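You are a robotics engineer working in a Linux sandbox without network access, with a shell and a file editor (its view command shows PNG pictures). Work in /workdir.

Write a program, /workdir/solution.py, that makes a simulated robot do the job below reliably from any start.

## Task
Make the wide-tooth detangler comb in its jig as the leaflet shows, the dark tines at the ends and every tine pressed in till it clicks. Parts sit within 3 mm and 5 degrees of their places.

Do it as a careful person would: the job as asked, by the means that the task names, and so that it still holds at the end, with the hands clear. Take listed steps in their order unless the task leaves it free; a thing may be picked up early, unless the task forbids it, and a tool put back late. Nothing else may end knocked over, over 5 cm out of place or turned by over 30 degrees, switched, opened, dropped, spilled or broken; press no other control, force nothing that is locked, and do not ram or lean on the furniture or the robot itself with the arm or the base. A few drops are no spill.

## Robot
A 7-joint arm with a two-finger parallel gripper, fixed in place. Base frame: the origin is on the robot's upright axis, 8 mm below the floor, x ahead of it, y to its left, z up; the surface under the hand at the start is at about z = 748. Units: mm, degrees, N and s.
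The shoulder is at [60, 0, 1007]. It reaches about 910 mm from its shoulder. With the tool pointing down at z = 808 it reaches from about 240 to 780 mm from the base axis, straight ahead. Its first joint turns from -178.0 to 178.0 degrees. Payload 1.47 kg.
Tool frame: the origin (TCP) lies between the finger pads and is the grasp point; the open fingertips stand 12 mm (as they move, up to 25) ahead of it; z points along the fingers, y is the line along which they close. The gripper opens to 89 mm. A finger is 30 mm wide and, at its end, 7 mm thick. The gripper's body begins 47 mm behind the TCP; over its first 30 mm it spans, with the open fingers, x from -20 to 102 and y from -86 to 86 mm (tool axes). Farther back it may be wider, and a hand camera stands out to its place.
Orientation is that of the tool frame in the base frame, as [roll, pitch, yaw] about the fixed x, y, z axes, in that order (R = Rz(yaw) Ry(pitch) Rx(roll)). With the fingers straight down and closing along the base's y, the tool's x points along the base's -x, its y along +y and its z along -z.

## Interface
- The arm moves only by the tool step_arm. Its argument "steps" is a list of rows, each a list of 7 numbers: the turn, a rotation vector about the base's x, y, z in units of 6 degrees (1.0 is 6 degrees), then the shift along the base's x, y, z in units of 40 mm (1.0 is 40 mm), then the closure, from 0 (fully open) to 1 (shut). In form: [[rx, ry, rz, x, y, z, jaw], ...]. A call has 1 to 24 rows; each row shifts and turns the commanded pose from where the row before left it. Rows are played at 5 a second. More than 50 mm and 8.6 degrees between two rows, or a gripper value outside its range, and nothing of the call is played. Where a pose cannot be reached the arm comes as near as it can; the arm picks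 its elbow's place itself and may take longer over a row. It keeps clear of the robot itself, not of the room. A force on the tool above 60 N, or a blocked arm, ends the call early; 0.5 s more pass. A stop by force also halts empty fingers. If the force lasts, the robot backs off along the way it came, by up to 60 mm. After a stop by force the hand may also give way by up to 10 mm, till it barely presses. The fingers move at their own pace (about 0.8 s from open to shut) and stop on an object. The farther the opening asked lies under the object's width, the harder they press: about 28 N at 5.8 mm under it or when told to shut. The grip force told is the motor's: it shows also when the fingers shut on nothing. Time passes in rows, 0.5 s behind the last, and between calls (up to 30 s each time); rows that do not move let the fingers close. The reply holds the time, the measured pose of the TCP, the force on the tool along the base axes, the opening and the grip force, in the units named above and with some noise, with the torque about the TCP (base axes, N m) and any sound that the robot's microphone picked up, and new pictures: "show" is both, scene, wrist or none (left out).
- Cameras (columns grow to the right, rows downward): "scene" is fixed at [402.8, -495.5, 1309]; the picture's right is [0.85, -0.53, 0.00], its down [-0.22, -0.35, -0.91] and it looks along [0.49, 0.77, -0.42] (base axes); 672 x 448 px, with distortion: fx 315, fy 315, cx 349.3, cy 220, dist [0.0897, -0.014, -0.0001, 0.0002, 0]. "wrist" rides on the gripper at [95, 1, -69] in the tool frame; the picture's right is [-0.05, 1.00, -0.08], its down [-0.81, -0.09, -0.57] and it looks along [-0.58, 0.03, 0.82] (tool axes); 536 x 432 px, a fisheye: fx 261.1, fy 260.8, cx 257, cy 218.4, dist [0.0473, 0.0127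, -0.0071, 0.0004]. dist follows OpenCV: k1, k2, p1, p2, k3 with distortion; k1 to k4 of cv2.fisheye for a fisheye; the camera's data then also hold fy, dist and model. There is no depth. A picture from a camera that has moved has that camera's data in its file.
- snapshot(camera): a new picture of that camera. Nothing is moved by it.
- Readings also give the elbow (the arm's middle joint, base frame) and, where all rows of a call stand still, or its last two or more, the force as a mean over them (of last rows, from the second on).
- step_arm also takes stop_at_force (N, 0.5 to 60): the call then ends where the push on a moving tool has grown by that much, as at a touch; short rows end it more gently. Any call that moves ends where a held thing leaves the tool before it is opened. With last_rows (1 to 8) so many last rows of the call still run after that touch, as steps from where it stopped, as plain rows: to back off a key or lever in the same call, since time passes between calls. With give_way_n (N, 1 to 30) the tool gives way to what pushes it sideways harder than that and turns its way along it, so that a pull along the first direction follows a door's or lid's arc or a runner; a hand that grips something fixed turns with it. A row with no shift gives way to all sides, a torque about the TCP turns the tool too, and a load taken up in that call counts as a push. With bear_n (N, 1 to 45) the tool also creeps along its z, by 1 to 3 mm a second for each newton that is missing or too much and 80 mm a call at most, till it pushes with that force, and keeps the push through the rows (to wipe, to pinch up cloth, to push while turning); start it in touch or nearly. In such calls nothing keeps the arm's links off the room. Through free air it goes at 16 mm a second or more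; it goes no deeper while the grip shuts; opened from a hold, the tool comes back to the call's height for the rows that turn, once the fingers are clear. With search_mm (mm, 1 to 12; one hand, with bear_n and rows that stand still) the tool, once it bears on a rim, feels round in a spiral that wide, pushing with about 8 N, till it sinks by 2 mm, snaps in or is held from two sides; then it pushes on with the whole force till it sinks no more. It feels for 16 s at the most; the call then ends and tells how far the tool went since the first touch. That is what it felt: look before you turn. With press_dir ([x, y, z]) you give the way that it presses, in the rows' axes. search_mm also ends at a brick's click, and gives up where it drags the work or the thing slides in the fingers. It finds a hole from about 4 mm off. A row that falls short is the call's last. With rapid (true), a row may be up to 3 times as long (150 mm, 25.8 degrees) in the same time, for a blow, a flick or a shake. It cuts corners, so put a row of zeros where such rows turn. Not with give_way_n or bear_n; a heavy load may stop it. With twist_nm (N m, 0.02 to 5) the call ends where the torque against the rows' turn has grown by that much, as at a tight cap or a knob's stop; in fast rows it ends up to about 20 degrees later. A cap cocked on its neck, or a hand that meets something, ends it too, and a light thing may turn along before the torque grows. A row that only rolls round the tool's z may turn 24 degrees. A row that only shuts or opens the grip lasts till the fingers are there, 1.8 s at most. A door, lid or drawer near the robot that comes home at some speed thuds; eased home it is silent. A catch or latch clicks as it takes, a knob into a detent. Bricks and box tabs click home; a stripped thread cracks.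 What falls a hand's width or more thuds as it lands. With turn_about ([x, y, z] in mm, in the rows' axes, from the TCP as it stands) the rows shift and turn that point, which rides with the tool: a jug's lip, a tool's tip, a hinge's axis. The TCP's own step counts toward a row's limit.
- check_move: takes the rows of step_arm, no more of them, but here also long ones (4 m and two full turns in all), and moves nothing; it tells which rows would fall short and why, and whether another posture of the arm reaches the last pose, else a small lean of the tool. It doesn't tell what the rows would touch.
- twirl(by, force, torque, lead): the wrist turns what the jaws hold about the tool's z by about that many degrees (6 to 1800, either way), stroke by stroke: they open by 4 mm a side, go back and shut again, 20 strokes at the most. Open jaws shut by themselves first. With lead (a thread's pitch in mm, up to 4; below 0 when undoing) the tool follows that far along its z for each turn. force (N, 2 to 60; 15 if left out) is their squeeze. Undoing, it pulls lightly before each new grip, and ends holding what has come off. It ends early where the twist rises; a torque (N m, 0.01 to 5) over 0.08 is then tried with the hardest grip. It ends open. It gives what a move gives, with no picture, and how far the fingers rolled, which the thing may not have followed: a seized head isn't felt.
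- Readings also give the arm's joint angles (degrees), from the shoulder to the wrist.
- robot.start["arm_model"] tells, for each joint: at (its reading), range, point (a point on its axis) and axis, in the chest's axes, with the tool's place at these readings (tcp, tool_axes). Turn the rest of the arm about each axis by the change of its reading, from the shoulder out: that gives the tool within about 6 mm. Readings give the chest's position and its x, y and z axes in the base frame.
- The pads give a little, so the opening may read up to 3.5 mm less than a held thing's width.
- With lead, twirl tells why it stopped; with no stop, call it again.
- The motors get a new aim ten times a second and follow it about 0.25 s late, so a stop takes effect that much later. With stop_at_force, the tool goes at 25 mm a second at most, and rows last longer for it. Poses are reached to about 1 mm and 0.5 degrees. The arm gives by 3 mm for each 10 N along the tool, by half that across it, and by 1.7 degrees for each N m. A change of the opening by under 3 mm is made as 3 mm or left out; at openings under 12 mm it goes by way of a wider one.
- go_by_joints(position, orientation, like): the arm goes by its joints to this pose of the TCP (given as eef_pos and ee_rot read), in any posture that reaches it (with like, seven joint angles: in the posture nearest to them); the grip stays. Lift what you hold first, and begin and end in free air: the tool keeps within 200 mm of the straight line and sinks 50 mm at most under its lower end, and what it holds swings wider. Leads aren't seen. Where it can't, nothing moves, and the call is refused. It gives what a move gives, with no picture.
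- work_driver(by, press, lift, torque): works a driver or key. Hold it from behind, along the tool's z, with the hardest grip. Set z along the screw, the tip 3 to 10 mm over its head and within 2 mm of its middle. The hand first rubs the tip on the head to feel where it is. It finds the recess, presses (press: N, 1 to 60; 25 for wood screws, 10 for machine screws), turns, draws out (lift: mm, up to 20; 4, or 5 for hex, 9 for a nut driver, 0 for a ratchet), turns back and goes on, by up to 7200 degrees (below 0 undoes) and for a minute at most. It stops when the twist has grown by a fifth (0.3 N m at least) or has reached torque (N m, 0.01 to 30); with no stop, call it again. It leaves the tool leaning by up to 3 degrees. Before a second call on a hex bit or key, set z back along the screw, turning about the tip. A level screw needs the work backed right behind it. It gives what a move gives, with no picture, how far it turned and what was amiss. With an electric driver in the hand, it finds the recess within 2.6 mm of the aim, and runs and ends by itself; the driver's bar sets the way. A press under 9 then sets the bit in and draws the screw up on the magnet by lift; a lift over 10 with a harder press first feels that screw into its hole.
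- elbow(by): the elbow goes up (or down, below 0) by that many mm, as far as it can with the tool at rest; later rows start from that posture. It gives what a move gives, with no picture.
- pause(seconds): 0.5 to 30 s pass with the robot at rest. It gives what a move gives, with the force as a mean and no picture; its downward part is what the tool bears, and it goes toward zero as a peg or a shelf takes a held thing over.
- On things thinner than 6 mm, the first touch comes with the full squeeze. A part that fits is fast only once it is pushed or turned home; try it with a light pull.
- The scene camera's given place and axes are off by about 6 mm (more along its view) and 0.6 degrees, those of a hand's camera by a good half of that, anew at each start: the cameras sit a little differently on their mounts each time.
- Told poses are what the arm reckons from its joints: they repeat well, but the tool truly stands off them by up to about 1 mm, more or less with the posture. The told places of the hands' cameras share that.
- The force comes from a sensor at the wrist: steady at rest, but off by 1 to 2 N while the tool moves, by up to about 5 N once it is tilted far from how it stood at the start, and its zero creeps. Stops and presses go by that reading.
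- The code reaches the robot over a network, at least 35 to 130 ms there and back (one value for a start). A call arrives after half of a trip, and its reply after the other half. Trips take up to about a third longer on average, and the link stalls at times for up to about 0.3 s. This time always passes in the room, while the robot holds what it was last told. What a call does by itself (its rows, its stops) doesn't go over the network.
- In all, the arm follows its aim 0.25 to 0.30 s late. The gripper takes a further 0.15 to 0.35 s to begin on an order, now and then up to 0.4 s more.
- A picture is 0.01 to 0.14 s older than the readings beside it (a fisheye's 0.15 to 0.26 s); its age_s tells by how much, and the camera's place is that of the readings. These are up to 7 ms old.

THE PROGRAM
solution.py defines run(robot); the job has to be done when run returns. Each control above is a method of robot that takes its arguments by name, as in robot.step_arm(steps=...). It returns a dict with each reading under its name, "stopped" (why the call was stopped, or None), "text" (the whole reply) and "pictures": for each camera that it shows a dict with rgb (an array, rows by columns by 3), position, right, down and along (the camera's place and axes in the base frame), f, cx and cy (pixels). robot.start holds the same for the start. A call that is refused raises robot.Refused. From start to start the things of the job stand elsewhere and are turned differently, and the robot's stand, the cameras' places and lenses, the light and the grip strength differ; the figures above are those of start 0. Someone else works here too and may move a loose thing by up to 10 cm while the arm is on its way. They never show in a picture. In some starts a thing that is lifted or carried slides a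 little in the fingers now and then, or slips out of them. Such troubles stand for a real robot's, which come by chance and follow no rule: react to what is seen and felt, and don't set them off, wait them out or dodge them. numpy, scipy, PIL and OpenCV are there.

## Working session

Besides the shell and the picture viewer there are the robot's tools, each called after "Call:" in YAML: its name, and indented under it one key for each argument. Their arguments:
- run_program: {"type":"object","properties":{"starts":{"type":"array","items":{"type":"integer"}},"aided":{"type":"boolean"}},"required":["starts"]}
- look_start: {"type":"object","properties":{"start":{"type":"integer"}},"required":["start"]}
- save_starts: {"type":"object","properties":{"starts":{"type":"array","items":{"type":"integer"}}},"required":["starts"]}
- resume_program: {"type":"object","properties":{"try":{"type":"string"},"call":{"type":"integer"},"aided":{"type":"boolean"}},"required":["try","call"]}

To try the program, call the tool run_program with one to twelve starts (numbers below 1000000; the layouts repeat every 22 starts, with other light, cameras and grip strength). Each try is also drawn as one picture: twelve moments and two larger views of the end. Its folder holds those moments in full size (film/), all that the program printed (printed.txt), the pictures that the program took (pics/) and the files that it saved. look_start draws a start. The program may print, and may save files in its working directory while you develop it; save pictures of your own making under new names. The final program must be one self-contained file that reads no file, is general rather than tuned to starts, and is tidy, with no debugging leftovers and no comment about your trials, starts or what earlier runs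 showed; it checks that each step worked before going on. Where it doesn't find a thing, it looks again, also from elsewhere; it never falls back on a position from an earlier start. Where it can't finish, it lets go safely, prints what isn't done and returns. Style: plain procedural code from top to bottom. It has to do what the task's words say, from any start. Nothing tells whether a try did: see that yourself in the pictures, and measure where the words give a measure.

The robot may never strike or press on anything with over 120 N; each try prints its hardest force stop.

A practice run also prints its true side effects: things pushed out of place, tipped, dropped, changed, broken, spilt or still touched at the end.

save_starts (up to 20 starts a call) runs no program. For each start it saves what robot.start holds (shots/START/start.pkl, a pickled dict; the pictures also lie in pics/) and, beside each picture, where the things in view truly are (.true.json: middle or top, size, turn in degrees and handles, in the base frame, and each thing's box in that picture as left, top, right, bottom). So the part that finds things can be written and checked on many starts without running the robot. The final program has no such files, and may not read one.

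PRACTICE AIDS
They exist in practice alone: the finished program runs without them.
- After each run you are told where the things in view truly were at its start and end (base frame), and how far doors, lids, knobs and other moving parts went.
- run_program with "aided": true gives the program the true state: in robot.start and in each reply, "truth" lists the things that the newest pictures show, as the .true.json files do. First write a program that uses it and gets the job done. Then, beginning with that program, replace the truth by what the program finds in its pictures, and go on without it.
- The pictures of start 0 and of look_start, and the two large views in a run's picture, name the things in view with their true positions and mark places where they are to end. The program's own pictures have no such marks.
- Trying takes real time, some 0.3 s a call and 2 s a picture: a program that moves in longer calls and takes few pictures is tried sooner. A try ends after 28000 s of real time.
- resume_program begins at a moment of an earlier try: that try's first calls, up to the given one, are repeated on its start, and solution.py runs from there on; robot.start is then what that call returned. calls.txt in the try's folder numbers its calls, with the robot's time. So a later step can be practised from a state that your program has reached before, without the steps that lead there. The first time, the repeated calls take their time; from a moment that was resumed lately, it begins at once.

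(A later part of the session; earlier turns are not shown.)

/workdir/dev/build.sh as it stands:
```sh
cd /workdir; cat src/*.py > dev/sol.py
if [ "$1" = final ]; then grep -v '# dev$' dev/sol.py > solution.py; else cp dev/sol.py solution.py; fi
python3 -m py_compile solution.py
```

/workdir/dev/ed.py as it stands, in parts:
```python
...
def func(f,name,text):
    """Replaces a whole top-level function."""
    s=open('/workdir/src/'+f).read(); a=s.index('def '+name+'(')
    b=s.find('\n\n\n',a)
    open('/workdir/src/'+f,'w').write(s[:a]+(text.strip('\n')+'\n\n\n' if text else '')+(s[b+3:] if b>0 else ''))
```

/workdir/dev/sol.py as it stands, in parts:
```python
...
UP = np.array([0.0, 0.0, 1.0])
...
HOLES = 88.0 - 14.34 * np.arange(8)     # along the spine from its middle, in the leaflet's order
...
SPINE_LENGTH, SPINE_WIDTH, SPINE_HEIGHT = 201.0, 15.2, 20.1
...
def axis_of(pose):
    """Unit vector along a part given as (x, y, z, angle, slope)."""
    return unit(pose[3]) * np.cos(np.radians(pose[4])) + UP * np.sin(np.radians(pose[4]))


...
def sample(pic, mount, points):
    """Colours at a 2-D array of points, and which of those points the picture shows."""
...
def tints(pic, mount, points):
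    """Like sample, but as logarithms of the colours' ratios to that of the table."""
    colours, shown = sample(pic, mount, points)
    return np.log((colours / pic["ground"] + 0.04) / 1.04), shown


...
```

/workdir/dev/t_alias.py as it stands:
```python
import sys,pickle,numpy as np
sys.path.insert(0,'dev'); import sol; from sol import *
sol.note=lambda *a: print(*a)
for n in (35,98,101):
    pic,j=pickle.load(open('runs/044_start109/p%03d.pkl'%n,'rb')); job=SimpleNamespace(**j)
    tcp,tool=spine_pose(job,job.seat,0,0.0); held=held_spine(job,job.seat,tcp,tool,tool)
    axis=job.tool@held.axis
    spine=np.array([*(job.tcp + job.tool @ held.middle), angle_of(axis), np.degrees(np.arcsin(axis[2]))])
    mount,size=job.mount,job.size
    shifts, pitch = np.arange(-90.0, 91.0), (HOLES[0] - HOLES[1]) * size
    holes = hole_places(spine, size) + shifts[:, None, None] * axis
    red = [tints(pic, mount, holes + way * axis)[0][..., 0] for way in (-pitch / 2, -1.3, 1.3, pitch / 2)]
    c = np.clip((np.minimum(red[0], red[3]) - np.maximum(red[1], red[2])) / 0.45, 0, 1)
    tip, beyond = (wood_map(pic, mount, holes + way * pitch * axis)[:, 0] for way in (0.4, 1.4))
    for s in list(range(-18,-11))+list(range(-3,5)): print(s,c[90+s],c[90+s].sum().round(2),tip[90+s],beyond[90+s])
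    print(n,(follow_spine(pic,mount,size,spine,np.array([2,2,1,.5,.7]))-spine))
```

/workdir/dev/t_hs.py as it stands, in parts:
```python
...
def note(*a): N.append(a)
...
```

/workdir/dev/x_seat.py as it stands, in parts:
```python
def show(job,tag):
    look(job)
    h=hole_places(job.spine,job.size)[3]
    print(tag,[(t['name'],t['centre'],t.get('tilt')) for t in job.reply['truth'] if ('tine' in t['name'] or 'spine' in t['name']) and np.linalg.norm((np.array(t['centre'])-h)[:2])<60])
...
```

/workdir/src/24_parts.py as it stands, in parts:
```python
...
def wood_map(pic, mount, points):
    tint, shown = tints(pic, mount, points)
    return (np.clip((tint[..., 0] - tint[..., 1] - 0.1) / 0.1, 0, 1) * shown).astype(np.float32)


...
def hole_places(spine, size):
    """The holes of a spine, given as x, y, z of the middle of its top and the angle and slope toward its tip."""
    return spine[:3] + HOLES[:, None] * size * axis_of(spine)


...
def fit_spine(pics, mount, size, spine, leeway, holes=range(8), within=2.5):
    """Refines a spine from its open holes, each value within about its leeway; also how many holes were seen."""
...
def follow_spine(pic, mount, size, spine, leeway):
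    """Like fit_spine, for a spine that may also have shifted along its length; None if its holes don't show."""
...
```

```bash
cd /workdir && for k in "held spine" "over spine" "spine off"; do echo "== OLD $k"; timeout 170 python3 dev/t_hs.py "$k" 2>&1 | cut -c1-200 | tail -22; echo; done
```

```text
== OLD held spine
.......026_start17 32 0 -13.6  0.1  0.3 (7.1 5 7.1) |   0.7  0.5  0.1 (8.0 5 8.0) | -14.3  0.9 -0.1 (7.1 5 7.1) |   0.5  0.8 -0.0 (8.0 5 8.0)
026_start17 38 1   0.4  0.9  0.3 (8.0 5 7.8) |   0.2  1.2  0.2 (8.0 5 7.8) | -13.6  0.1  0.7 (7.0 5 7.2) |   1.7 -0.3  1.0 (8.0 5 7.8)
........026_start21 32 0   1.4 -0.0  0.3 (8.0 4 7.1) |   1.7 -0.3  0.5 (8.0 4 7.1) |   2.1 -0.7  0.7 (8.0 4 7.1) |   2.4 -1.0  0.8 (8.0 4 7.1)
...........027_start20 88 2   2.1 -1.2 -1.1 (8.0 6 6.5) |   1.8 -0.9 -1.2 (8.0 6 6.4) |   1.9 -0.9 -1.2 (8.0 6 6.5) |   1.6 -0.6 -1.3 (8.0 6 6.3)
027_start20 99 0   1.8 -0.1 -0.0 (8.0 5 6.3) |   2.6 -0.9  0.4 (8.0 5 6.7) |   2.4 -0.7  0.3 (8.0 5 6.7) |   2.0 -0.3  0.1 (8.0 5 6.4)
.029_start22 37 1   0.9  0.3 -0.2 (8.0 6 7.8) |   1.4 -0.2  0.1 (8.0 6 7.8) |   1.2  0.1 -0.0 (8.0 6 7.8) |   1.2  0.0 -0.0 (8.0 6 7.8)
...029_start25 31 0  -0.6  1.6 -1.1 (7.5 4 6.9) |  -0.8  2.0 -1.4 (7.5 4 6.8) |  -0.5  1.4 -1.0 (7.5 4 6.9) |  -0.5  1.4 -1.0 (7.5 4 6.9)
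029_start25 39 1  -0.1 -0.4  0.6 (8.0 5 7.8) |  -0.1 -0.4  0.6 (8.0 5 7.8) | -14.5 -0.5  0.6 (7.0 5 7.2) |  -0.0 -0.4  0.6 (8.0 5 7.8)
029_start25 53 3 -15.1 -1.0  2.5 (7.0 5 7.2) |  -0.7 -0.5  2.6 (8.0 5 7.8) | -15.2 -0.9  2.4 (7.0 5 7.2) |  -0.7 -0.5  2.5 (8.0 5 7.8)
..029_start26 41 0   2.8 -1.7 -0.1 (6.9 2 6.7) |   2.6 -1.5 -0.2 (7.0 2 6.7) |   1.1 -0.4 -0.7 (6.7 2 6.3) |   2.9 -1.7 -0.1 (6.9 2 6.7)
029_start27 32 0   1.9 -0.2  0.5 (8.0 5 6.2) |   2.1 -0.4  0.6 (8.0 5 6.2) |   1.0  0.7  0.1 (8.0 5 6.2) |   1.9 -0.1  0.5 (8.0 5 6.2)
.....041_start38 35 0  -0.5  1.2 -0.4 (8.0 4 7.8) |  -0.2  0.9 -0.3 (8.0 4 7.8) | -14.7  1.7 -0.6 (7.0 4 7.1) |  -0.9  1.6 -0.7 (7.9 4 7.7)
041_start38 42 1   1.0 -0.1  0.6 (8.0 5 8.0) |   0.1  0.9  0.1 (8.0 5 7.9) | -13.7  0.8  0.1 (7.1 5 7.2) |   0.7  0.3  0.4 (8.0 5 8.0)
041_start39 32 0  -0.1  0.6  0.1 (7.9 4 7.9) |   0.1  0.4  0.2 (7.9 4 7.9) | -15.0  0.8  0.0 (7.1 4 7.1) |  -0.1  0.6  0.1 (7.9 4 7.9)
041_start39 39 0  -1.0  1.0 -0.5 (8.0 5 7.0) |  -0.5  0.5 -0.2 (8.0 5 7.8) |  -0.5  0.5 -0.2 (8.0 5 7.8) |  -1.1  1.1 -0.5 (8.0 5 7.0)
..043_start36 33 0   2.2  0.3  0.4 (7.8 4 6.2) |   2.2  0.3  0.4 (7.9 4 6.2) |   2.2  0.2  0.5 (7.9 4 6.2) |   1.8  0.7  0.2 (7.9 4 6.2)
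.043_start38 35 0  -0.3  0.8 -0.6 (8.0 4 7.8) |  -0.7  1.2 -0.8 (7.9 4 7.8) | -14.2  0.9 -0.6 (7.0 4 7.2) |  -0.0  0.5 -0.4 (8.0 4 7.8)
043_start38 59 4   1.0  0.2 -0.5 (8.0 5 7.8) |   0.6  0.7 -0.7 (8.0 5 7.8) | -12.9  0.5 -0.6 (7.0 5 7.2) |   1.0  0.3 -0.5 (8.0 5 7.8)
043_start38 62 0   1.3 -0.1  0.1 (8.0 5 7.9) |   0.6  0.7 -0.3 (8.0 5 7.9) | -12.7  0.1  0.0 (7.1 5 7.2) |   1.0  0.3 -0.1 (8.0 5 7.9)
043_start39 32 0   1.1 -0.3  0.6 (7.8 4 7.9) |   0.5  0.3  0.3 (7.8 4 7.9) | -14.6  0.8  0.0 (7.1 4 7.0) |   0.0  0.8  0.0 (7.8 4 7.9)
043_start39 39 0   0.0  0.8 -0.0 (8.0 5 7.8) |   1.3 -0.5  0.6 (8.0 5 7.8) |   0.9 -0.1  0.4 (8.0 5 7.8) |   0.1  0.8 -0.0 (8.0 5 7.8)
.......

== OLD over spine
.................................025_start4/ 132 2   3.0 -4.7 -0.3 (8.0 8 6.3) |   3.0 -4.7 -0.3 (8.0 8 6.3) |   3.0 -4.7 -0.2 (8.0 8 6.3) |   2.9 -4.7 -0.3 (8.0 8 6.3)
.............................

== OLD spine off
...............011_start5/ 45 0   2.1  0.5 -0.0 (8.0 8 7.2)
.......................................................................
```

```bash
cd /workdir && for r in 026_start20 036_start32 036_start33; do echo == $r; sed -n '1,/RESULT spine/p' runs/$r/log.txt | grep "held spine\|spine down\|rubbed\|MISHAP\|spine off" | cut -c1-160; done
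```

```text
== 026_start20
[31] held spine [ 0.21 -0.11 -0.19] [-0.11  0.43] 0.03 ('true', array([-0.33, -0.62, -0.44]), 0, -65.0)
[36] held spine [ 3.42  0.24 -2.29] [ 0.23 -1.4 ] -1.37 ('true', array([ 2.18, -0.48, -3.45]), 0, -96.0)
[44] spine down 11.23 [-0.4  0.2  0.2] [0, 0]
[50] spine down 8.9 [0.3 0.3 0.7] [1, 0]
[56] spine down 8.3 [1.  0.2 1.1] [2, 0]
[62] spine down 8.3 [-1.3  0.5 -0.2] [3, 0]
[68] spine down 8.29 [0.6 0.1 1.4] [4, 0]
[74] spine down 10.61 [0. 0. 0.] [5, 0]
[80] spine down 4.05 [0.9 0.1 1.1] [6, 0]
[86] spine down 4.25 [ 1.  -0.1  0.6] [6, 1]
[92] spine down 11.35 [ 0.2 -0.1  0.3] [6, 2]
[98] MISHAP it didn't sink into the jig [ 5. 49. 55.]
[113] held spine [ 0.09  0.33 -0.03] [ 0.32 -0.04] -0.14 ('true', array([-0.36, -0.  , -0.65]), 1, -97.0)
[116] held spine [ 0.16 -0.16  0.02] [-0.02 -0.09] -0.13 ('true', array([-0.02, -0.08, -1.06]), 1, -97.0)
[124] spine down 8.44 [0.3 0.1 0.5] [0, 0]
[130] spine down 8.18 [ 0.  -0.2  0.6] [1, 0]
[136] spine down 7.51 [-0.6 -0.1 -0.1] [2, 0]
[142] spine down 8.04 [-0.2 -0.1  0.2] [3, 0]
[148] spine down 8.04 [0.  0.2 0.3] [4, 0]
[154] spine down 8.16 [0.5 0.3 0.3] [5, 0]
[160] spine down 2.01 [0.1 3.  1. ] [6, 0]
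[174] spine off [-0.08 -0.11  0.9 ] [-0.02  0.06]
== 036_start32
[33] held spine [-0.01  0.61  0.72] [-0.1  -0.52] -0.22 None
[39] held spine [-0.9  -0.03  0.48] [ 0.07 -0.42] -0.44 None
[47] spine down [-0.06  0.2   9.59] [-0.3 -0.3 -0.3]
[48] spine rubbed [-0.89 -0.16  3.31] [-3.5 -3.2  2.9]
[53] held spine [-0.36  0.1   0.49] [ 0.26 -0.28] -0.32 None
[61] spine down [-0.54  0.05  6.8 ] [ 0.5 -0.5 -0.1]
[62] spine rubbed [-1.26 -0.02  6.22] [-2.7 -3.1  1.4]
[67] held spine [-1.   -0.2   0.79] [0.21 0.66] 0.45 None
[75] spine down [ 0.04 -0.22  9.88] [ 0.1 -0.4 -1.1]
[76] spine rubbed [0.45 0.18 7.68] [-0.4  0.   2.2]
[83] MISHAP it didn't sink into the jig [10. 49. 48.]
[98] held spine [-0.35  0.68 -0.03] [ 0.18 -0.44] -0.34 None
[101] held spine [-0.45  0.09  0.59] [-0.1  -0.35] -0.28 None
[109] spine down [ 0.19 -0.11 10.27] [-0.4 -0.9 -0.3]
[110] spine rubbed [-0.95 -0.09  2.77] [-2.2 -2.7  1.9]
[115] held spine [-0.07 -0.37 -0.05] [ 0.04 -0.7 ] -0.68 None
[123] spine down [-0.86  0.3   6.49] [ 0.  -1.3  0.3]
[124] spine rubbed [-1.19 -0.06  6.2 ] [-0.7 -2.7  2.1]
[129] held spine [-0.7   0.27  0.41] [0.   0.82] 0.44 None
[137] spine down [ 0.56 -0.2   8.52] [ 0.3 -1.  -0.7]
[138] spine rubbed [-1.62 -0.08  3.1 ] [-1.5 -3.4  0.6]
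[152] spine off [ 0.8  -0.35  1.47] [-0.03  0.09]
== 036_start33
[35] held spine [-0.72 -0.17  0.72] [ 0.28 -0.47] -0.67 None
[44] held spine [ 0.16 -0.01  0.06] [-0.3   0.04] 0.16 None
[52] spine down [-1.12 -0.52  6.2 ] [-0.1  0.   0.4]
[53] spine rubbed [-1.01 -0.4   3.37] [-0.2 -2.6  1.4]
[58] held spine [-0.69  0.02  0.37] [-0.04  0.13] 0.2 None
[66] spine down [-1.19 -0.3   6.64] [-0.5 -0.3  0.7]
[67] spine rubbed [-1.5  -0.49  3.75] [ 0.2 -2.7  1.4]
[72] held spine [0.11 0.06 0.04] [0.08 0.  ] 0.2 None
[80] spine down [-1.04 -0.46  7.15] [-0.7 -0.5 -0.3]
[81] spine rubbed [-1.56 -0.45  3.66] [-0.2 -2.6  0.9]
[88] MISHAP it didn't sink into the jig [ 9. 50. 48.]
[103] held spine [-0.87 -0.11  0.19] [-0.15  0.05] -0.35 None
[108] held spine [ 0.03 -0.01  0.07] [ 0.16 -0.03] 0.02 None
[116] spine down [-1.01  0.36  6.07] [ 0.1 -1.7  0.8]
[117] spine rubbed [-1.   -0.04  2.74] [ 0.6 -1.7  0.2]
[122] held spine [-0.35  0.1   0.26] [ 0.04 -0.16] 0.07 None
[130] spine down [-0.84  0.25  6.41] [ 0.  -0.4  0.8]
[131] spine rubbed [-1.25  0.48  3.  ] [ 0.7 -2.4  0.9]
[136] held spine [ 0.04 -0.21 -0.05] [0.04 0.  ] -0.13 None
[144] spine down [-0.68 -0.17  6.44] [-0.3 -0.6  0.8]
[145] spine rubbed [-0.99 -0.22  3.04] [-0.6 -2.3  0.8]
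[159] spine off [ 0.78 -0.36  0.94] [-0.07  0.04]
```

```bash
cd /workdir && python3 - <<'E'
import sys; sys.path.insert(0,'dev'); from ed import *
func('24_parts.py','follow_spine','''def follow_spine(pic, mount, size, spine, leeway):
    """Like fit_spine, for a spine that may also have shifted along its length; None if its holes don't show.

    The row of holes fits nearly as well one hole further on, so the wood also has to end where the spine does.
    """
    shifts, pitch = np.arange(-90.0, 91.0), (HOLES[0] - HOLES[1]) * size
    for within in (6.0, 4.0, 2.5):
        axis = axis_of(spine)
        shifted = shifts[:, None, None] * axis
        holes = hole_places(spine, size) + shifted
        red = [tints(pic, mount, holes + way * axis)[0][..., 0] for way in (-pitch / 2, -1.3, 1.3, pitch / 2)]
        counts = np.clip((np.minimum(red[0], red[3]) - np.maximum(red[1], red[2])) / 0.45, 0, 1).sum(1)
        ends, beyond = (spine[:3] + shifted + np.outer([1, -1], axis) * (SPINE_LENGTH * size + way * pitch) / 2
                        for way in (-1, 1))
        amiss = sample(pic, mount, ends)[1] - wood_map(pic, mount, ends) + wood_map(pic, mount, beyond)
        best = np.argmax(counts - amiss.sum(1) - abs(shifts) / 40)
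        spine, seen = fit_spine([pic], mount, size, spine + [*(shifts[best] * axis), 0, 0], leeway, within=within)
    note("follow", counts[best], seen, np.sort((counts - amiss.sum(1))[abs(shifts - shifts[best]) > 8])[-1] + amiss.sum(1)[best])  # dev
    return spine if counts[best] > 4.5 and seen >= 2 else None
''')
E
sh dev/build.sh && sed -n '/^def follow_spine/,/^def /p' src/24_parts.py | tail -6; for k in "held spine" "over spine" "spine off"; do echo "== NEW $k"; timeout 170 python3 dev/t_hs.py "$k" 2>&1 | cut -c1-200 | tail -22; echo; done; python3 dev/t_alias.py | grep -A1 follow
```

```text
        best = np.argmax(counts - amiss.sum(1) - abs(shifts) / 40)
        spine, seen = fit_spine([pic], mount, size, spine + [*(shifts[best] * axis), 0, 0], leeway, within=within)
    note("follow", counts[best], seen, np.sort((counts - amiss.sum(1))[abs(shifts - shifts[best]) > 8])[-1] + amiss.sum(1)[best])  # dev
    return spine if counts[best] > 4.5 and seen >= 2 else None


== NEW held spine
............018_start13 32 0   2.3 -1.4 -0.1 (8.0 4 6.2) |   1.0 -0.2 -0.7 (8.0 4 6.2) |   1.9 -1.0 -0.3 (8.0 4 6.2) |   2.3 -1.4 -0.1 (8.0 4 6.2)
.018_start15 33 0   1.1  0.9 -0.2 (7.5 3 5.9) |   1.2  0.9 -0.2 (7.6 3 6.2) |   2.4 -0.1  0.5 (7.6 3 6.0) |   1.6  0.6  0.0 (7.6 3 6.7)
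..............025_start2/ 32 0   2.2 -1.3  0.6 (7.9 4 6.2) |   2.0 -1.1  0.5 (7.9 4 6.3) |   1.9 -1.0  0.4 (7.9 4 6.3) |   1.4 -0.5  0.2 (7.8 4 6.0)
...025_start4/ 137 2   2.1 -1.5 -1.4 (8.0 5 6.0) |   2.1 -1.5 -1.4 (8.0 5 6.0) |   2.5 -1.9 -1.2 (8.0 5 6.0) |   2.0 -1.4 -1.5 (8.0 5 6.0)
.025_start7/ 31 1   1.4 -0.3  0.4 (8.0 5 6.0) |   1.9 -0.7  0.7 (8.0 5 6.0) |   1.3 -0.2  0.3 (8.0 5 6.0) |   2.1 -0.9  0.8 (8.0 5 6.0)
......026_start12 41 1  -0.3  1.6  1.1 (8.0 4 7.5) |   0.2  1.1  1.4 (7.7 4 7.0) |   0.1  1.2  1.4 (7.7 4 7.1) |   0.3  1.0  1.5 (7.7 4 6.9)
..........026_start21 32 0   1.4 -0.0  0.3 (8.0 4 7.1) |   1.7 -0.3  0.5 (8.0 4 7.1) |   2.1 -0.7  0.7 (8.0 4 7.1) |   2.4 -1.0  0.8 (8.0 4 7.1)
...........027_start20 88 2   2.1 -1.2 -1.1 (8.0 6 6.3) |   1.8 -0.9 -1.2 (8.0 6 6.2) |   1.9 -0.9 -1.2 (8.0 6 6.3) |   1.6 -0.6 -1.3 (8.0 6 6.0)
027_start20 99 0   1.8 -0.1 -0.0 (8.0 5 6.0) |   2.6 -0.9  0.4 (8.0 5 6.0) |   2.4 -0.7  0.3 (8.0 5 6.0) |   2.0 -0.3  0.1 (8.0 5 6.0)
.....029_start25 31 0  -0.6  1.6 -1.1 (7.5 4 6.9) |  -0.8  2.0 -1.4 (7.5 4 6.8) |  -0.5  1.4 -1.0 (7.5 4 6.9) |  -0.5  1.4 -1.0 (7.5 4 6.9)
....029_start26 41 0   3.3 -2.0  0.1 (7.0 2 5.9) |   3.1 -1.8 -0.0 (7.0 2 5.8) |   0.8 -0.2 -0.8 (6.7 2 6.2) |   3.2 -1.9  0.0 (7.0 2 5.8)
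029_start27 32 0   1.9 -0.2  0.5 (8.0 5 6.0) |   2.1 -0.4  0.6 (8.0 5 6.0) |   1.0  0.7  0.1 (8.0 5 6.0) |   1.9 -0.1  0.5 (8.0 5 6.0)
...........043_start36 33 0   2.1  0.4  0.4 (7.9 4 6.0) |   2.2  0.3  0.4 (7.9 4 6.0) |   2.2  0.2  0.5 (7.9 4 6.0) |   1.8  0.7  0.2 (7.9 4 6.0)
...........043_start53 32 0  -0.8  0.7 -0.5 (7.2 4 7.0) |  -1.4  1.3 -0.8 (7.2 4 7.0) |  -1.3  1.2 -0.7 (7.2 4 7.0) |  14.4  0.3 -0.5 (7.0 3 7.2)
.

== NEW over spine
.................................025_start4/ 132 2   3.0 -4.7 -0.3 (8.0 8 6.0) |   3.0 -4.7 -0.3 (8.0 8 6.0) |   3.0 -4.7 -0.2 (8.0 8 6.0) |   2.9 -4.7 -0.3 (8.0 8 6.0)
.............................

== NEW spine off
...............011_start5/ 45 0   2.1  0.5 -0.0 (8.0 8 6.0)
.......................................................................

follow 7.184260736313744 3 6.794926198995078
35 [-1.58 -1.25 -0.61  0.15  0.38]
--
follow 8.0 5 6.0
98 [-0.07 -0.71 -0.29  0.18 -0.46]
--
follow 8.0 5 6.0
101 [-0.08 -1.09  0.    0.03 -0.51]
```

```bash
cd /workdir && cat > dev/t_ends.py <<'E'
import sys,re,glob,pickle,os
os.chdir('/tmp'); exec(open('/workdir/dev/sol.py').read()); os.chdir('/workdir')
def note(*a): pass
R=[]
for f in sorted(glob.glob('runs/0*/log.txt')):
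    L=open(f).read()
    for m in re.finditer(r'\[(\d+)\] (held spine)',L):
        fn=os.path.dirname(f)+'/p%03d.pkl'%int(m.group(1))
        if not os.path.exists(fn): continue
        pic,j=pickle.load(open(fn,'rb')); job=SimpleNamespace(**j)
        t=[t for t in pic['truth'] or [] if 'spine' in t['name']]
        if not t: continue
        t=t[0]; true=np.array([*(t['centre']+9.2*job.size*UP),t['yaw']+180,0])
        sp=follow_spine(pic,job.mount,job.size,true,np.array([2,2,1,.5,.7]))
        if sp is None: continue
        d=np.arange(-14,15,2.)
        pts=sp[:3]+np.array([1,-1])[:,None,None]*axis_of(sp)*(SPINE_LENGTH*job.size/2+d)[None,:,None]
        w=wood_map(pic,job.mount,pts); sh=sample(pic,job.mount,pts)[1]
        R.append((f[5:16],m.group(1),[''.join(str(int(x*9)) if s else '-' for x,s in zip(a,b)) for a,b in zip(w,sh)]))
import collections
for k in (0,1):
    print(collections.Counter(r[2][k] for r in R).most_common(40))
print([r for r in R if '53' in r[0] or '029_start25' in r[0]])
E
python3 dev/t_ends.py
```

```text
[('---------------', 18), ('99-------------', 6), ('999999900000000', 5), ('999------------', 5), ('9999-----------', 4), ('99999900-------', 3), ('999999990------', 3), ('999999900000---', 2), ('9999999000-----', 2), ('999999000000000', 2), ('999997000000000', 2), ('999999100000000', 2), ('99999----------', 2), ('9999999400-----', 1), ('999999992000000', 1), ('999999800000000', 1), ('99999991-------', 1), ('949999900000---', 1), ('999999940000000', 1), ('999999830000000', 1), ('99999993-------', 1), ('99999992000000-', 1), ('999999960000000', 1), ('997------------', 1), ('997591000000000', 1), ('999900000000000', 1), ('999999300000000', 1), ('999999300000---', 1), ('909999900------', 1), ('929999900------', 1), ('999996900000000', 1), ('994690000000000',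 1), ('999999990000000', 1), ('999999700000000', 1), ('999999200000---', 1), ('99999920000----', 1), ('9999991--------', 1), ('99999700000----', 1), ('999998000------', 1), ('99999700-------', 1)]
[('---------------', 8), ('99999990000----', 7), ('9999999--------', 7), ('99999990000000-', 6), ('9999-----------', 5), ('9999999000-----', 5), ('999999---------', 4), ('99999999000----', 4), ('99999----------', 3), ('999999900000000', 3), ('999999900------', 2), ('9--------------', 2), ('999------------', 2), ('999999700------', 2), ('99999992-------', 1), ('999999970000---', 1), ('99999950-------', 1), ('999999500------', 1), ('99999990-------', 1), ('999999990------', 1), ('54268700-------', 1), ('99999900-------', 1), ('65389900-------', 1), ('9999990000-----', 1), ('76679990000----', 1), ('6563-----------', 1), ('99999999-------', 1), ('99979990-------', 1), ('99-------------', 1), ('9999996000-----', 1), ('999996000------', 1), ('54315----------', 1), ('9988995--------', 1), ('999999980000000', 1), ('9999990--------', 1), ('9779990--------', 1), ('888699900000000', 1), ('99989980000----', 1), ('8987997000-----', 1), ('99999997000----', 1)]
[('029_start25', '31', ['---------------', '43698000000----']), ('029_start25', '39', ['---------------', '2428990000000--']), ('029_start25', '53', ['---------------', '233799000000000']), ('029_start25', '68', ['---------------', '132990000000000']), ('043_start53', '32', ['999999---------', '999------------']), ('043_start53', '37', ['99999----------', '885------------'])]
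```

```bash
cd /workdir && sh dev/build.sh final && wc -l solution.py && grep -n "# dev\|note(\|pickle\|open(\|truth\|DEV" solution.py; awk 'length>120' solution.py | wc -l; python3 -m pyflakes solution.py 2>&1 | head; python3 - <<'E'
import ast,re
s=open('solution.py').read(); t=ast.parse(s)
names=[n.name for n in t.body if isinstance(n,(ast.FunctionDef,ast.ClassDef))]
for n in t.body:
    if isinstance(n,ast.Assign):
        names+=[x.id for tg in n.targets for x in ast.walk(tg) if isinstance(x,ast.Name)]
print([n for n in names if len(re.findall(r'\b'+n+r'\b',s))<2], '\n\n\n\n' in s)
E
grep -n "#" solution.py | grep -v "# ------" | cut -c1-150 | tail -12
```

```text
1600 solution.py
0
python3.13: No module named pyflakes
[] False
36:HOLES = 88.0 - 14.34 * np.arange(8)     # along the spine from its middle, in the leaflet's order
45:# Blocks on the jig's middle line: middle along it, half length, half width, top.
50:FALLEN_SPINE = (((-24, 100), (-10, 10), (-7.5, 7.5)), ((-100, -24), (-9, 9), (-4, 4)))   # its block and its handle
52:# A tine is held near the fingers' far edge, so that they pass the tine before it.
54:TINE_FREE = 18.0                        # how much of it stands out below the fingertips
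55:FLAT_TILT = -52.0                       # as flat as the hand can lie over the table
56:TOUCH = 1.8                             # N
57:PUSH_STAGES = (0.5, 4.3)                # mm since the touch at which a peg has entered, and stands by itself
58:UPRIGHT_PUSH = (7.0, 30.0, 30.0)        # the hardest push in N before, between and after these, for each grip
61:SPINE_GRIP = 8.0                        # along the spine from its middle, near its centre of mass
62:SEAT_LEEWAY = (2.4, 1.6, 3.2)           # how far off its place a seated spine may seem: along, across, in height
822:            # The arm gives under load, and outward as it does; the aim leads it by as much.
```

Call:
run_program:
  starts: [120,121,122,123,124,125,126,127,128,129]

```text
start 120: the program ran to its end; ended at 470 s after 354 calls; force stops 0; side effects: none; picture: runs/046_start120/film.png
truly, at the start (base frame, mm): comb spine middle [592.0, 177.0, 760.0], turned 101.0 degrees; end tine middle [633.0, -127.0, 787.0], turned -105.0 degrees; comb tine middle [651.0, 282.0, 785.0], turned -105.0 degrees; comb tine middle [693.0, 271.0, 785.0], turned -105.0 degrees; comb tine middle [777.0, 248.0, 785.0], turned -105.0 degrees; comb tine middle [549.0, -105.0, 785.0], turned -105.0 degrees; comb tine middle [591.0, -116.0, 785.0], turned -105.0 degrees; comb tine middle [735.0, 259.0, 785.0], turned -105.0 degrees; end tine middle [675.0, -138.0, 787.0], turned -105.0 degrees; jojoba roller bottle middle [464.0, -192.0, 779.0], turned -118.0 degrees; lavender roller bottle middle [557.0, -244.0, 779.0], turned -104.0 degrees; rosemary roller bottle middle [502.0, -312.0, 779.0], turned -57.0 degrees; rosehip roller bottle middle [634.0, -307.0, 779.0], turned -129.0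 degrees; comb leaflet middle [924.0, 56.0, 889.0], turned -101.0 degrees
truly, at the end (base frame, mm): comb spine middle [662.0, 71.0, 768.0], turned -105.0 degrees; end tine middle [659.0, 59.0, 801.0], turned -105.0 degrees; comb tine middle [671.0, 104.0, 799.0], turned -106.0 degrees; comb tine middle [675.0, 119.0, 799.0], turned 176.0 degrees; comb tine middle [663.0, 74.0, 799.0], turned -93.0 degrees; comb tine middle [683.0, 149.0, 799.0], turned -65.0 degrees; comb tine middle [679.0, 134.0, 799.0], turned -64.0 degrees; comb tine middle [667.0, 89.0, 800.0], turned -74.0 degrees; end tine middle [687.0, 164.0, 802.0], turned -146.0 degrees; comb leaflet middle [924.0, 56.0, 889.0], turned -101.0 degrees; jojoba roller bottle middle [464.0, -192.0, 779.0], turned -118.0 degrees; lavender roller bottle middle [557.0, -244.0, 779.0], turned -104.0 degrees
done: the spine is in its jig and all eight tines have clicked in

start 121: the program ran to its end; ended at 489 s after 374 calls; force stops 0; side effects: none; picture: runs/046_start121/film.png
truly, at the start (base frame, mm): comb spine middle [711.0, 181.0, 751.0], turned 84.0 degrees; end tine middle [637.0, 399.0, 779.0], turned -91.0 degrees; comb tine middle [547.0, 401.0, 777.0], turned -91.0 degrees; comb tine middle [592.0, 400.0, 777.0], turned -91.0 degrees; comb tine middle [682.0, 398.0, 777.0], turned -91.0 degrees; comb tine middle [538.0, 1.0, 777.0], turned -91.0 degrees; comb tine middle [628.0, -1.0, 777.0], turned -91.0 degrees; comb tine middle [583.0, 0.0, 777.0], turned -91.0 degrees; end tine middle [673.0, -2.0, 779.0], turned -91.0 degrees; rosemary roller bottle middle [492.0, -212.0, 770.0], turned -65.0 degrees; jojoba roller bottle middle [557.0, -164.0, 770.0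], turned -72.0 degrees; green roller ball middle [499.0, -281.0, 756.0], turned -91.0 degrees; yellow roller ball middle [498.0, -325.0, 756.0], turned -91.0 degrees; rosehip roller bottle middle [622.0, -208.0, 770.0], turned -63.0 degrees; lavender roller bottle middle [609.0, -56.0, 770.0], turned -136.0 degrees
truly, at the end (base frame, mm): comb spine middle [609.0, 200.0, 760.0], turned -91.0 degrees; end tine middle [609.0, 187.0, 793.0], turned -102.0 degrees; comb tine middle [610.0, 219.0, 791.0], turned -91.0 degrees; comb tine middle [610.0, 235.0, 791.0], turned -91.0 degrees; comb tine middle [610.0, 203.0, 791.0], turned -1.0 degrees; comb tine middle [611.0, 283.0, 791.0], turned -51.0 degrees; comb tine middle [611.0, 251.0, 791.0], turned -92.0 degrees; comb tine middle [611.0, 267.0, 791.0], turned -41.0 degrees; end tine middle [612.0, 300.0, 793.0], turned -132.0 degrees; comb leaflet middle [873.0, 175.0, 864.0], turned -90.0 degrees; lavender roller bottle middle [609.0, -56.0, 770.0], turned -136.0 degrees
truly, parts that move: dial turns from 0 (shut) to 355 (open) degrees: 0 at the start, 0 to 0 on the way, 0 at the end
not done: the tines in holes [1] don't look right; the spine is in the jig, and 0 of 8 tines remain to be fitted

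start 122: the program ran to its end; ended at 452 s after 375 calls; force stops 0; side effects: none; picture: runs/046_start122/film.png
truly, at the start (base frame, mm): comb spine middle [284.0, 197.0, 753.0], turned 67.0 degrees; end tine middle [338.0, 169.0, 779.0], turned -3.0 degrees; comb tine middle [330.0, 44.0, 777.0], turned -3.0 degrees; comb tine middle [333.0, 86.0, 777.0], turned -3.0 degrees; comb tine middle [335.0, 127.0, 777.0], turned -3.0 degrees; comb tine middle [730.0, 20.0, 777.0], turned -3.0 degrees; comb tine middle [735.0, 104.0, 777.0], turned -3.0 degrees; comb tine middle [737.0, 146.0, 777.0], turned -3.0 degrees; end tine middle [732.0, 62.0, 779.0], turned -3.0 degrees; comb leaflet middle [606.0, 332.0, 865.0], turned 6.0 degrees
truly, at the end (base frame, mm): comb spine middle [533.0, 95.0, 761.0], turned -3.0 degrees; end tine middle [441.0, 101.0, 792.0], turned -43.0 degrees; comb tine middle [486.0, 98.0, 790.0], turned -3.0 degrees; comb tine middle [471.0, 99.0, 791.0], turned -45.0 degrees; comb tine middle [456.0, 100.0, 791.0], turned -44.0 degrees; comb tine middle [531.0, 95.0, 790.0], turned 37.0 degrees; comb tine middle [516.0, 96.0, 790.0], turned -44.0 degrees; comb tine middle [501.0, 97.0, 790.0], turned -44.0 degrees; end tine middle [545.0, 95.0, 792.0], turned -3.0 degrees; comb leaflet middle [606.0, 332.0, 865.0], turned 6.0 degrees; jojoba roller bottle middle [788.0, -31.0, 774.0], turned 60.0 degrees; lavender roller bottle middle [832.0, 25.0, 774.0], turned -64.0 degrees; rosemary roller bottle middle [878.0, 52.0, 774.0], turned 16.0 degrees; rosehip roller bottle middle [897.0, 116.0, 774.0], turned 51.0 degrees
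done: the spine is in its jig and all eight tines have clicked in

start 123: the program ran to its end; ended at 486 s after 351 calls; force stops 0; side effects: none; picture: runs/046_start123/film.png
truly, at the start (base frame, mm): comb spine middle [483.0, 74.0, 748.0], turned -9.0 degrees; end tine middle [753.0, 232.0, 773.0], turned -104.0 degrees; comb tine middle [634.0, 261.0, 771.0], turned -104.0 degrees; comb tine middle [674.0, 252.0, 771.0], turned -104.0 degrees; comb tine middle [540.0, -128.0, 771.0], turned -104.0 degrees; comb tine middle [713.0, 242.0, 771.0], turned -104.0 degrees; comb tine middle [619.0, -147.0, 771.0], turned -104.0 degrees; comb tine middle [580.0, -137.0, 771.0], turned -104.0 degrees; end tine middle [659.0, -156.0, 773.0], turned -104.0 degrees; jojoba roller bottle middle [455.0, -226.0, 768.0], turned -103.0 degrees; rosemary roller bottle middle [470.0, -359.0, 768.0], turned -53.0 degrees; lavender roller bottle middle [601.0, -215.0, 768.0], turned -76.0 degrees; green roller ball middle [436.0, -393.0, 753.0], turned -104.0 degrees; yellow roller ball middle [425.0, -437.0, 753.0], turned -104.0 degrees; rosehip roller bottle middle [634.0, -283.0, 768.0], turned -82.0 degrees
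truly, at the end (base frame, mm): comb spine middle [646.0, 52.0, 755.0], turned -104.0 degrees; end tine middle [644.0, 40.0, 787.0], turned -93.0 degrees; comb tine middle [654.0, 83.0, 784.0], turned -25.0 degrees; comb tine middle [650.0, 69.0, 784.0], turned -27.0 degrees; comb tine middle [657.0, 97.0, 784.0], turned -104.0 degrees; comb tine middle [647.0, 54.0, 785.0], turned -13.0 degrees; comb tine middle [664.0, 125.0, 784.0], turned -144.0 degrees; comb tine middle [660.0, 111.0, 784.0], turned -144.0 degrees; end tine middle [667.0, 139.0, 786.0], turned -145.0 degrees; comb leaflet middle [922.0, 18.0, 865.0], turned -104.0 degrees; lavender roller bottle middle [601.0, -215.0, 768.0], turned -76.0 degrees; rosehip roller bottle middle [634.0, -283.0, 768.0], turned -82.0 degrees; jojoba roller bottle middle [455.0, -226.0, 768.0], turned -103.0 degrees
done: the spine is in its jig and all eight tines have clicked in

start 124: the program ran to its end; ended at 936 s after 830 calls; force stops 0; side effects: none; picture: runs/046_start124/film.png
truly, at the start (base frame, mm): comb spine middle [448.0, 251.0, 747.0], turned -54.0 degrees; end tine middle [627.0, 393.0, 773.0], turned -91.0 degrees; comb tine middle [544.0, 394.0, 771.0], turned -91.0 degrees; comb tine middle [585.0, 394.0, 771.0], turned -91.0 degrees; comb tine middle [668.0, 393.0, 771.0], turned -91.0 degrees; comb tine middle [581.0, -6.0, 771.0], turned -91.0 degrees; comb tine middle [623.0, -7.0, 771.0], turned -91.0 degrees; comb tine middle [664.0, -7.0, 771.0], turned -91.0 degrees; end tine middle [540.0, -6.0, 773.0], turned -91.0 degrees; jojoba roller bottle middle [498.0, -61.0, 766.0], turned -110.0 degrees; lavender roller bottle middle [574.0, -138.0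, 766.0], turned -73.0 degrees; rosemary roller bottle middle [567.0, -215.0, 766.0], turned -149.0 degrees; green roller ball middle [499.0, -291.0, 752.0], turned -91.0 degrees; yellow roller ball middle [499.0, -334.0, 752.0], turned -91.0 degrees; rosehip roller bottle middle [698.0, -190.0, 766.0], turned -114.0 degrees
truly, at the end (base frame, mm): comb spine middle [604.0, 193.0, 755.0], turned -91.0 degrees; end tine middle [603.0, 182.0, 786.0], turned -95.0 degrees; comb tine middle [604.0, 225.0, 784.0], turned -13.0 degrees; comb tine middle [604.0, 210.0, 784.0], turned -15.0 degrees; comb tine middle [603.0, 195.0, 784.0], turned 11.0 degrees; comb tine middle [604.0, 269.0, 784.0], turned -46.0 degrees; comb tine middle [604.0, 254.0, 785.0], turned -50.0 degrees; comb tine middle [604.0, 240.0, 784.0], turned -105.0 degrees; end tine middle [605.0, 284.0, 786.0], turned -46.0 degrees; comb leaflet middle [850.0, 267.0, 872.0], turned -84.0 degrees; jojoba roller bottle middle [498.0, -61.0, 766.0], turned -110.0 degrees; lavender roller bottle middle [574.0, -138.0, 766.0], turned -73.0 degrees
truly, parts that move: dial turns from 0 (shut) to 355 (open) degrees: 0 at the start, 0 to 0 on the way, 0 at the end
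spine: the part slipped out of the fingers
tine 5: it didn't click
done: the spine is in its jig and all eight tines have clicked in

start 125: the program ran to its end; ended at 503 s after 387 calls; force stops 0; side effects: none; picture: runs/046_start125/film.png
truly, at the start (base frame, mm): comb spine middle [361.0, -65.0, 759.0], turned -37.0 degrees; end tine middle [656.0, -37.0, 784.0], turned -94.0 degrees; comb tine middle [577.0, -31.0, 782.0], turned -94.0 degrees; comb tine middle [607.0, 368.0, 782.0], turned -94.0 degrees; comb tine middle [687.0, 362.0, 782.0], turned -94.0 degrees; comb tine middle [567.0, 371.0, 782.0], turned -94.0 degrees; comb tine middle [647.0, 365.0, 782.0], turned -94.0 degrees; comb tine middle [616.0, -34.0, 782.0], turned -94.0 degrees; end tine middle [537.0, -28.0, 784.0], turned -94.0 degrees; lavender roller bottle middle [564.0, -128.0, 781.0], turned -112.0 degrees; jojoba roller bottle middle [491.0, -169.0, 781.0], turned -108.0 degrees; comb leaflet middle [840.0, 237.0, 886.0], turned -104.0 degrees
truly, at the end (base frame, mm): comb spine middle [611.0, 167.0, 766.0], turned -94.0 degrees; end tine middle [618.0, 255.0, 797.0], turned -135.0 degrees; comb tine middle [616.0, 226.0, 795.0], turned -135.0 degrees; comb tine middle [614.0, 198.0, 795.0], turned -15.0 degrees; comb tine middle [612.0, 169.0, 795.0], turned -94.0 degrees; comb tine middle [615.0, 212.0, 795.0], turned -16.0 degrees; comb tine middle [613.0, 183.0, 795.0], turned -15.0 degrees; comb tine middle [617.0, 240.0, 795.0], turned -135.0 degrees; end tine middle [610.0, 155.0, 797.0], turned -95.0 degrees; comb leaflet middle [840.0, 237.0, 886.0], turned -104.0 degrees; lavender roller bottle middle [564.0, -128.0, 781.0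], turned -112.0 degrees; jojoba roller bottle middle [491.0, -169.0, 781.0], turned -108.0 degrees
done: the spine is in its jig and all eight tines have clicked in

start 126: the program ran to its end; ended at 696 s after 608 calls; force stops 0; side effects: none; picture: runs/046_start126/film.png
truly, at the start (base frame, mm): comb spine middle [397.0, 140.0, 743.0], turned 159.0 degrees; end tine middle [549.0, -39.0, 768.0], turned -95.0 degrees; comb tine middle [586.0, 359.0, 766.0], turned -95.0 degrees; comb tine middle [625.0, 356.0, 766.0], turned -95.0 degrees; comb tine middle [587.0, -43.0, 766.0], turned -95.0 degrees; comb tine middle [664.0, 352.0, 766.0], turned -95.0 degrees; comb tine middle [626.0, -46.0, 766.0], turned -95.0 degrees; comb tine middle [665.0, -50.0, 766.0], turned -95.0 degrees; end tine middle [702.0, 348.0, 768.0], turned -95.0 degrees; jojoba roller bottle middle [544.0, -147.0, 767.0], turned -116.0 degrees; rosemary roller bottle middle [488.0, -245.0, 767.0], turned -108.0 degrees; lavender roller bottle middle [624.0, -129.0, 767.0], turned -64.0 degrees; green roller ball middle [481.0, -309.0, 752.0], turned -95.0 degrees; rosehip roller bottle middle [640.0, -288.0, 767.0], turned -128.0 degrees; yellow roller ball middle [477.0, -359.0, 752.0], turned -95.0 degrees; comb leaflet middle [806.0, 0.0, 856.0], turned -93.0 degrees
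truly, at the end (base frame, mm): comb spine middle [625.0, 154.0, 751.0], turned -96.0 degrees; end tine middle [634.0, 239.0, 780.0], turned -49.0 degrees; comb tine middle [628.0, 184.0, 778.0], turned -18.0 degrees; comb tine middle [627.0, 171.0, 778.0], turned -17.0 degrees; comb tine middle [632.0, 226.0, 778.0], turned -49.0 degrees; comb tine middle [626.0, 157.0, 778.0], turned -18.0 degrees; comb tine middle [631.0, 212.0, 778.0], turned -49.0 degrees; comb tine middle [630.0, 198.0, 778.0], turned -97.0 degrees; end tine middle [624.0, 143.0, 780.0], turned -98.0 degrees; comb leaflet middle [806.0, 0.0, 856.0], turned -93.0 degrees
not done: the tines in holes [1] don't look right; the spine is in the jig, and 0 of 8 tines remain to be fitted

start 127: the program ran to its end; ended at 468 s after 376 calls; force stops 0; side effects: none; picture: runs/046_start127/film.png
truly, at the start (base frame, mm): comb spine middle [383.0, 202.0, 756.0], turned 121.0 degrees; end tine middle [641.0, 439.0, 782.0], turned -89.0 degrees; comb tine middle [518.0, 436.0, 780.0], turned -89.0 degrees; comb tine middle [568.0, 37.0, 780.0], turned -89.0 degrees; comb tine middle [600.0, 438.0, 780.0], turned -89.0 degrees; comb tine middle [527.0, 36.0, 780.0], turned -89.0 degrees; comb tine middle [609.0, 38.0, 780.0], turned -89.0 degrees; comb tine middle [650.0, 39.0, 780.0], turned -89.0 degrees; end tine middle [559.0, 437.0, 782.0], turned -89.0 degrees
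truly, at the end (base frame, mm): comb spine middle [584.0, 237.0, 764.0], turned -89.0 degrees; end tine middle [584.0, 225.0, 795.0], turned -78.0 degrees; comb tine middle [582.0, 313.0, 793.0], turned -89.0 degrees; comb tine middle [583.0, 269.0, 793.0], turned -48.0 degrees; comb tine middle [584.0, 240.0, 793.0], turned -10.0 degrees; comb tine middle [583.0, 284.0, 793.0], turned -48.0 degrees; comb tine middle [583.0, 255.0, 793.0], turned -89.0 degrees; comb tine middle [582.0, 299.0, 793.0], turned -130.0 degrees; end tine middle [582.0, 328.0, 795.0], turned 1.0 degrees; comb leaflet middle [841.0, 245.0, 884.0], turned -90.0 degrees; lavender roller bottle middle [611.0, -12.0, 775.0], turned -113.0 degrees; jojoba roller bottle middle [482.0, -70.0, 775.0], turned -102.0 degrees; rosemary roller bottle middle [571.0, -93.0, 775.0], turned -145.0 degrees; rosehip roller bottle middle [661.0, -89.0, 775.0], turned -116.0 degrees
done: the spine is in its jig and all eight tines have clicked in

start 128: the program ran to its end; ended at 491 s after 388 calls; force stops 0; side effects: none; picture: runs/046_start128/film.png
truly, at the start (base frame, mm): comb spine middle [427.0, 70.0, 753.0], turned 138.0 degrees; end tine middle [621.0, 364.0, 778.0], turned -96.0 degrees; comb tine middle [582.0, 369.0, 776.0], turned -96.0 degrees; comb tine middle [659.0, 360.0, 776.0], turned -96.0 degrees; comb tine middle [576.0, -33.0, 776.0], turned -96.0 degrees; comb tine middle [537.0, -29.0, 776.0], turned -96.0 degrees; comb tine middle [615.0, -38.0, 776.0], turned -96.0 degrees; comb tine middle [654.0, -42.0, 776.0], turned -96.0 degrees; end tine middle [698.0, 355.0, 778.0], turned -96.0 degrees; jojoba roller bottle middle [465.0, -147.0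, 776.0], turned -133.0 degrees; lavender roller bottle middle [580.0, -110.0, 776.0], turned -137.0 degrees; rosehip roller bottle middle [566.0, -192.0, 776.0], turned -95.0 degrees; rosemary roller bottle middle [520.0, -226.0, 776.0], turned -120.0 degrees; green roller ball middle [465.0, -299.0, 761.0], turned -96.0 degrees; yellow roller ball middle [459.0, -348.0, 761.0], turned -96.0 degrees
truly, at the end (base frame, mm): comb spine middle [617.0, 163.0, 760.0], turned -96.0 degrees; end tine middle [627.0, 249.0, 790.0], turned 174.0 degrees; comb tine middle [625.0, 235.0, 788.0], turned -97.0 degrees; comb tine middle [618.0, 165.0, 788.0], turned -17.0 degrees; comb tine middle [621.0, 193.0, 788.0], turned -146.0 degrees; comb tine middle [619.0, 179.0, 788.0], turned -96.0 degrees; comb tine middle [622.0, 207.0, 788.0], turned -146.0 degrees; comb tine middle [624.0, 221.0, 788.0], turned -146.0 degrees; end tine middle [616.0, 151.0, 790.0], turned -96.0 degrees; comb leaflet middle [838.0, 246.0, 868.0], turned -88.0 degrees; lavender roller bottle middle [580.0, -110.0, 776.0], turned -137.0 degrees; jojoba roller bottle middle [465.0, -147.0, 776.0], turned -133.0 degrees; rosehip roller bottle middle [566.0, -192.0, 776.0], turned -95.0 degrees
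done: the spine is in its jig and all eight tines have clicked in

start 129: the program ran to its end; ended at 794 s after 618 calls; force stops 1, the hardest at 60 N; side effects: none; picture: runs/046_start129/film.png
truly, at the start (base frame, mm): comb spine middle [481.0, 276.0, 743.0], turned 60.0 degrees; end tine middle [665.0, 68.0, 770.0], turned -89.0 degrees; comb tine middle [580.0, 66.0, 768.0], turned -89.0 degrees; comb tine middle [570.0, 466.0, 768.0], turned -89.0 degrees; comb tine middle [656.0, 468.0, 768.0], turned -89.0 degrees; comb tine middle [613.0, 467.0, 768.0], turned -89.0 degrees; comb tine middle [537.0, 65.0, 768.0], turned -89.0 degrees; comb tine middle [622.0, 67.0, 768.0], turned -89.0 degrees; end tine middle [527.0, 465.0, 770.0], turned -89.0 degrees; jojoba roller bottle middle [545.0, -39.0, 761.0], turned -100.0 degrees
truly, at the end (base frame, mm): comb spine middle [596.0, 266.0, 751.0], turned -89.0 degrees; end tine middle [594.0, 361.0, 783.0], turned -129.0 degrees; comb tine middle [594.0, 330.0, 781.0], turned -129.0 degrees; comb tine middle [595.0, 299.0, 781.0], turned -167.0 degrees; comb tine middle [596.0, 269.0, 781.0], turned 125.0 degrees; comb tine middle [596.0, 284.0, 781.0], turned -10.0 degrees; comb tine middle [595.0, 315.0, 781.0], turned -89.0 degrees; comb tine middle [594.0, 345.0, 781.0], turned -130.0 degrees; end tine middle [596.0, 253.0, 783.0], turned -131.0 degrees; comb leaflet middle [816.0, 361.0, 858.0], turned -98.0 degrees
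tine 7: the part slipped out of the fingers
tine 7: the part slipped out of the fingers
tine 8: the part slipped out of the fingers
not done: the tines in holes [1] don't look right; the spine is in the jig, and 0 of 8 tines remain to be fitted
```

```bash
cd /workdir && grep -n "def tine_kind" -A26 src/2*.py | cut -d- -f3- | cut -c1-170; ls runs/046_start121/pics | tail -8; cat runs/046_start121/pics/$(ls runs/046_start121/pics | grep json | tail -1); python3 - <<'E'
import cv2,glob,numpy as np
rows=[]
for s in (121,126,129):
    fs=sorted(glob.glob(f'runs/046_start{s}/pics/*wrist.png'))[-3:]
    rows.append(np.hstack([cv2.imread(f) for f in fs]))
cv2.imwrite('dev/m_insp.png',np.vstack(rows))
E
git -C /workdir status 2>/dev/null | head -3; diff <(grep -v '# dev$' runs/044_start108/solution.py 2>/dev/null) solution.py | head -60
```

```text
src/24_parts.py:12:def tine_kind(pics, mount, size, foot, axis=UP):
    """Which tine has its foot at this point: "light", "dark" or None."""
    points = (foot + axis * size * np.arange(18.0, 48.0, 3.0)[:, None])[None]
    views = [tints(pic, mount, points) for pic in pics]
    seen = np.concatenate([tint[shown] for tint, shown in views])
    red, green, blue = seen.T
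    if len(seen) < 5 or np.median(red - blue) < 0.1:
        return None
    return "light" if np.median(red - green) < 0.53 * np.median(red - blue) else "dark"


def standing_things(pics, mount, fixture):
    """Top points of whatever coloured stands about on the table, such as the bottles."""
    grid = level_grid(at(fixture, 0, 60, 38), 480, 5.0)
    coloured, seen = 0, 0
    for pic in pics:
        tint, shown = tints(pic, mount, grid)
        coloured = coloured + (shown & (np.ptp(tint, axis=-1) > 0.3))
        seen = seen + shown
    return grid[(seen >= 2) & (coloured > 0.8 * seen)] + 25 * UP


def leaflet_edge(pics, mount, fixture):
    """Middle and angle of the edge on which the cream-coloured leaflet stands behind the jig."""
    step = 2.0
    grid = level_grid(at(fixture, 0, -130, 0), 460, step, fixture[3])
    views = [tints(pic, mount, grid) for pic in pics]
387_wrist.json
387_wrist.png
413_wrist.json
413_wrist.png
416_wrist.json
416_wrist.png
419_wrist.json
419_wrist.png
{"position": [691.9, 343.8, 985.1], "right": [0.6909, -0.723, 0.0051], "down": [-0.5841, -0.5539, 0.5933], "along": [-0.4261, -0.4129, -0.8049], "f": 249.7, "cx": 279.2, "cy": 216.5, "fy": 249.4, "dist": [0.047, 0.0126, -0.0042, 0.0007], "model": "fisheye", "age_s": 0.222}466c466,469
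<     """Like fit_spine, for a spine that may also have shifted along its length; None if its holes don't show."""
---
>     """Like fit_spine, for a spine that may also have shifted along its length; None if its holes don't show.
> 
>     The row of holes fits nearly as well one hole further on, so the wood also has to end where the spine does.
>     """
470c473,474
<         holes = hole_places(spine, size) + shifts[:, None, None] * axis
---
>         shifted = shifts[:, None, None] * axis
>         holes = hole_places(spine, size) + shifted
473,474c477,480
<         tip, beyond = (wood_map(pic, mount, holes + way * pitch * axis)[:, 0] for way in (0.4, 1.4))
<         best = np.argmax(counts + 0.8 * (tip - beyond) - abs(shifts) / 40)
---
>         ends, beyond = (spine[:3] + shifted + np.outer([1, -1], axis) * (SPINE_LENGTH * size + way * pitch) / 2
>                         for way in (-1, 1))
>         amiss = sample(pic, mount, ends)[1] - wood_map(pic, mount, ends) + wood_map(pic, mount, beyond)
>         best = np.argmax(counts - amiss.sum(1) - abs(shifts) / 40)
```

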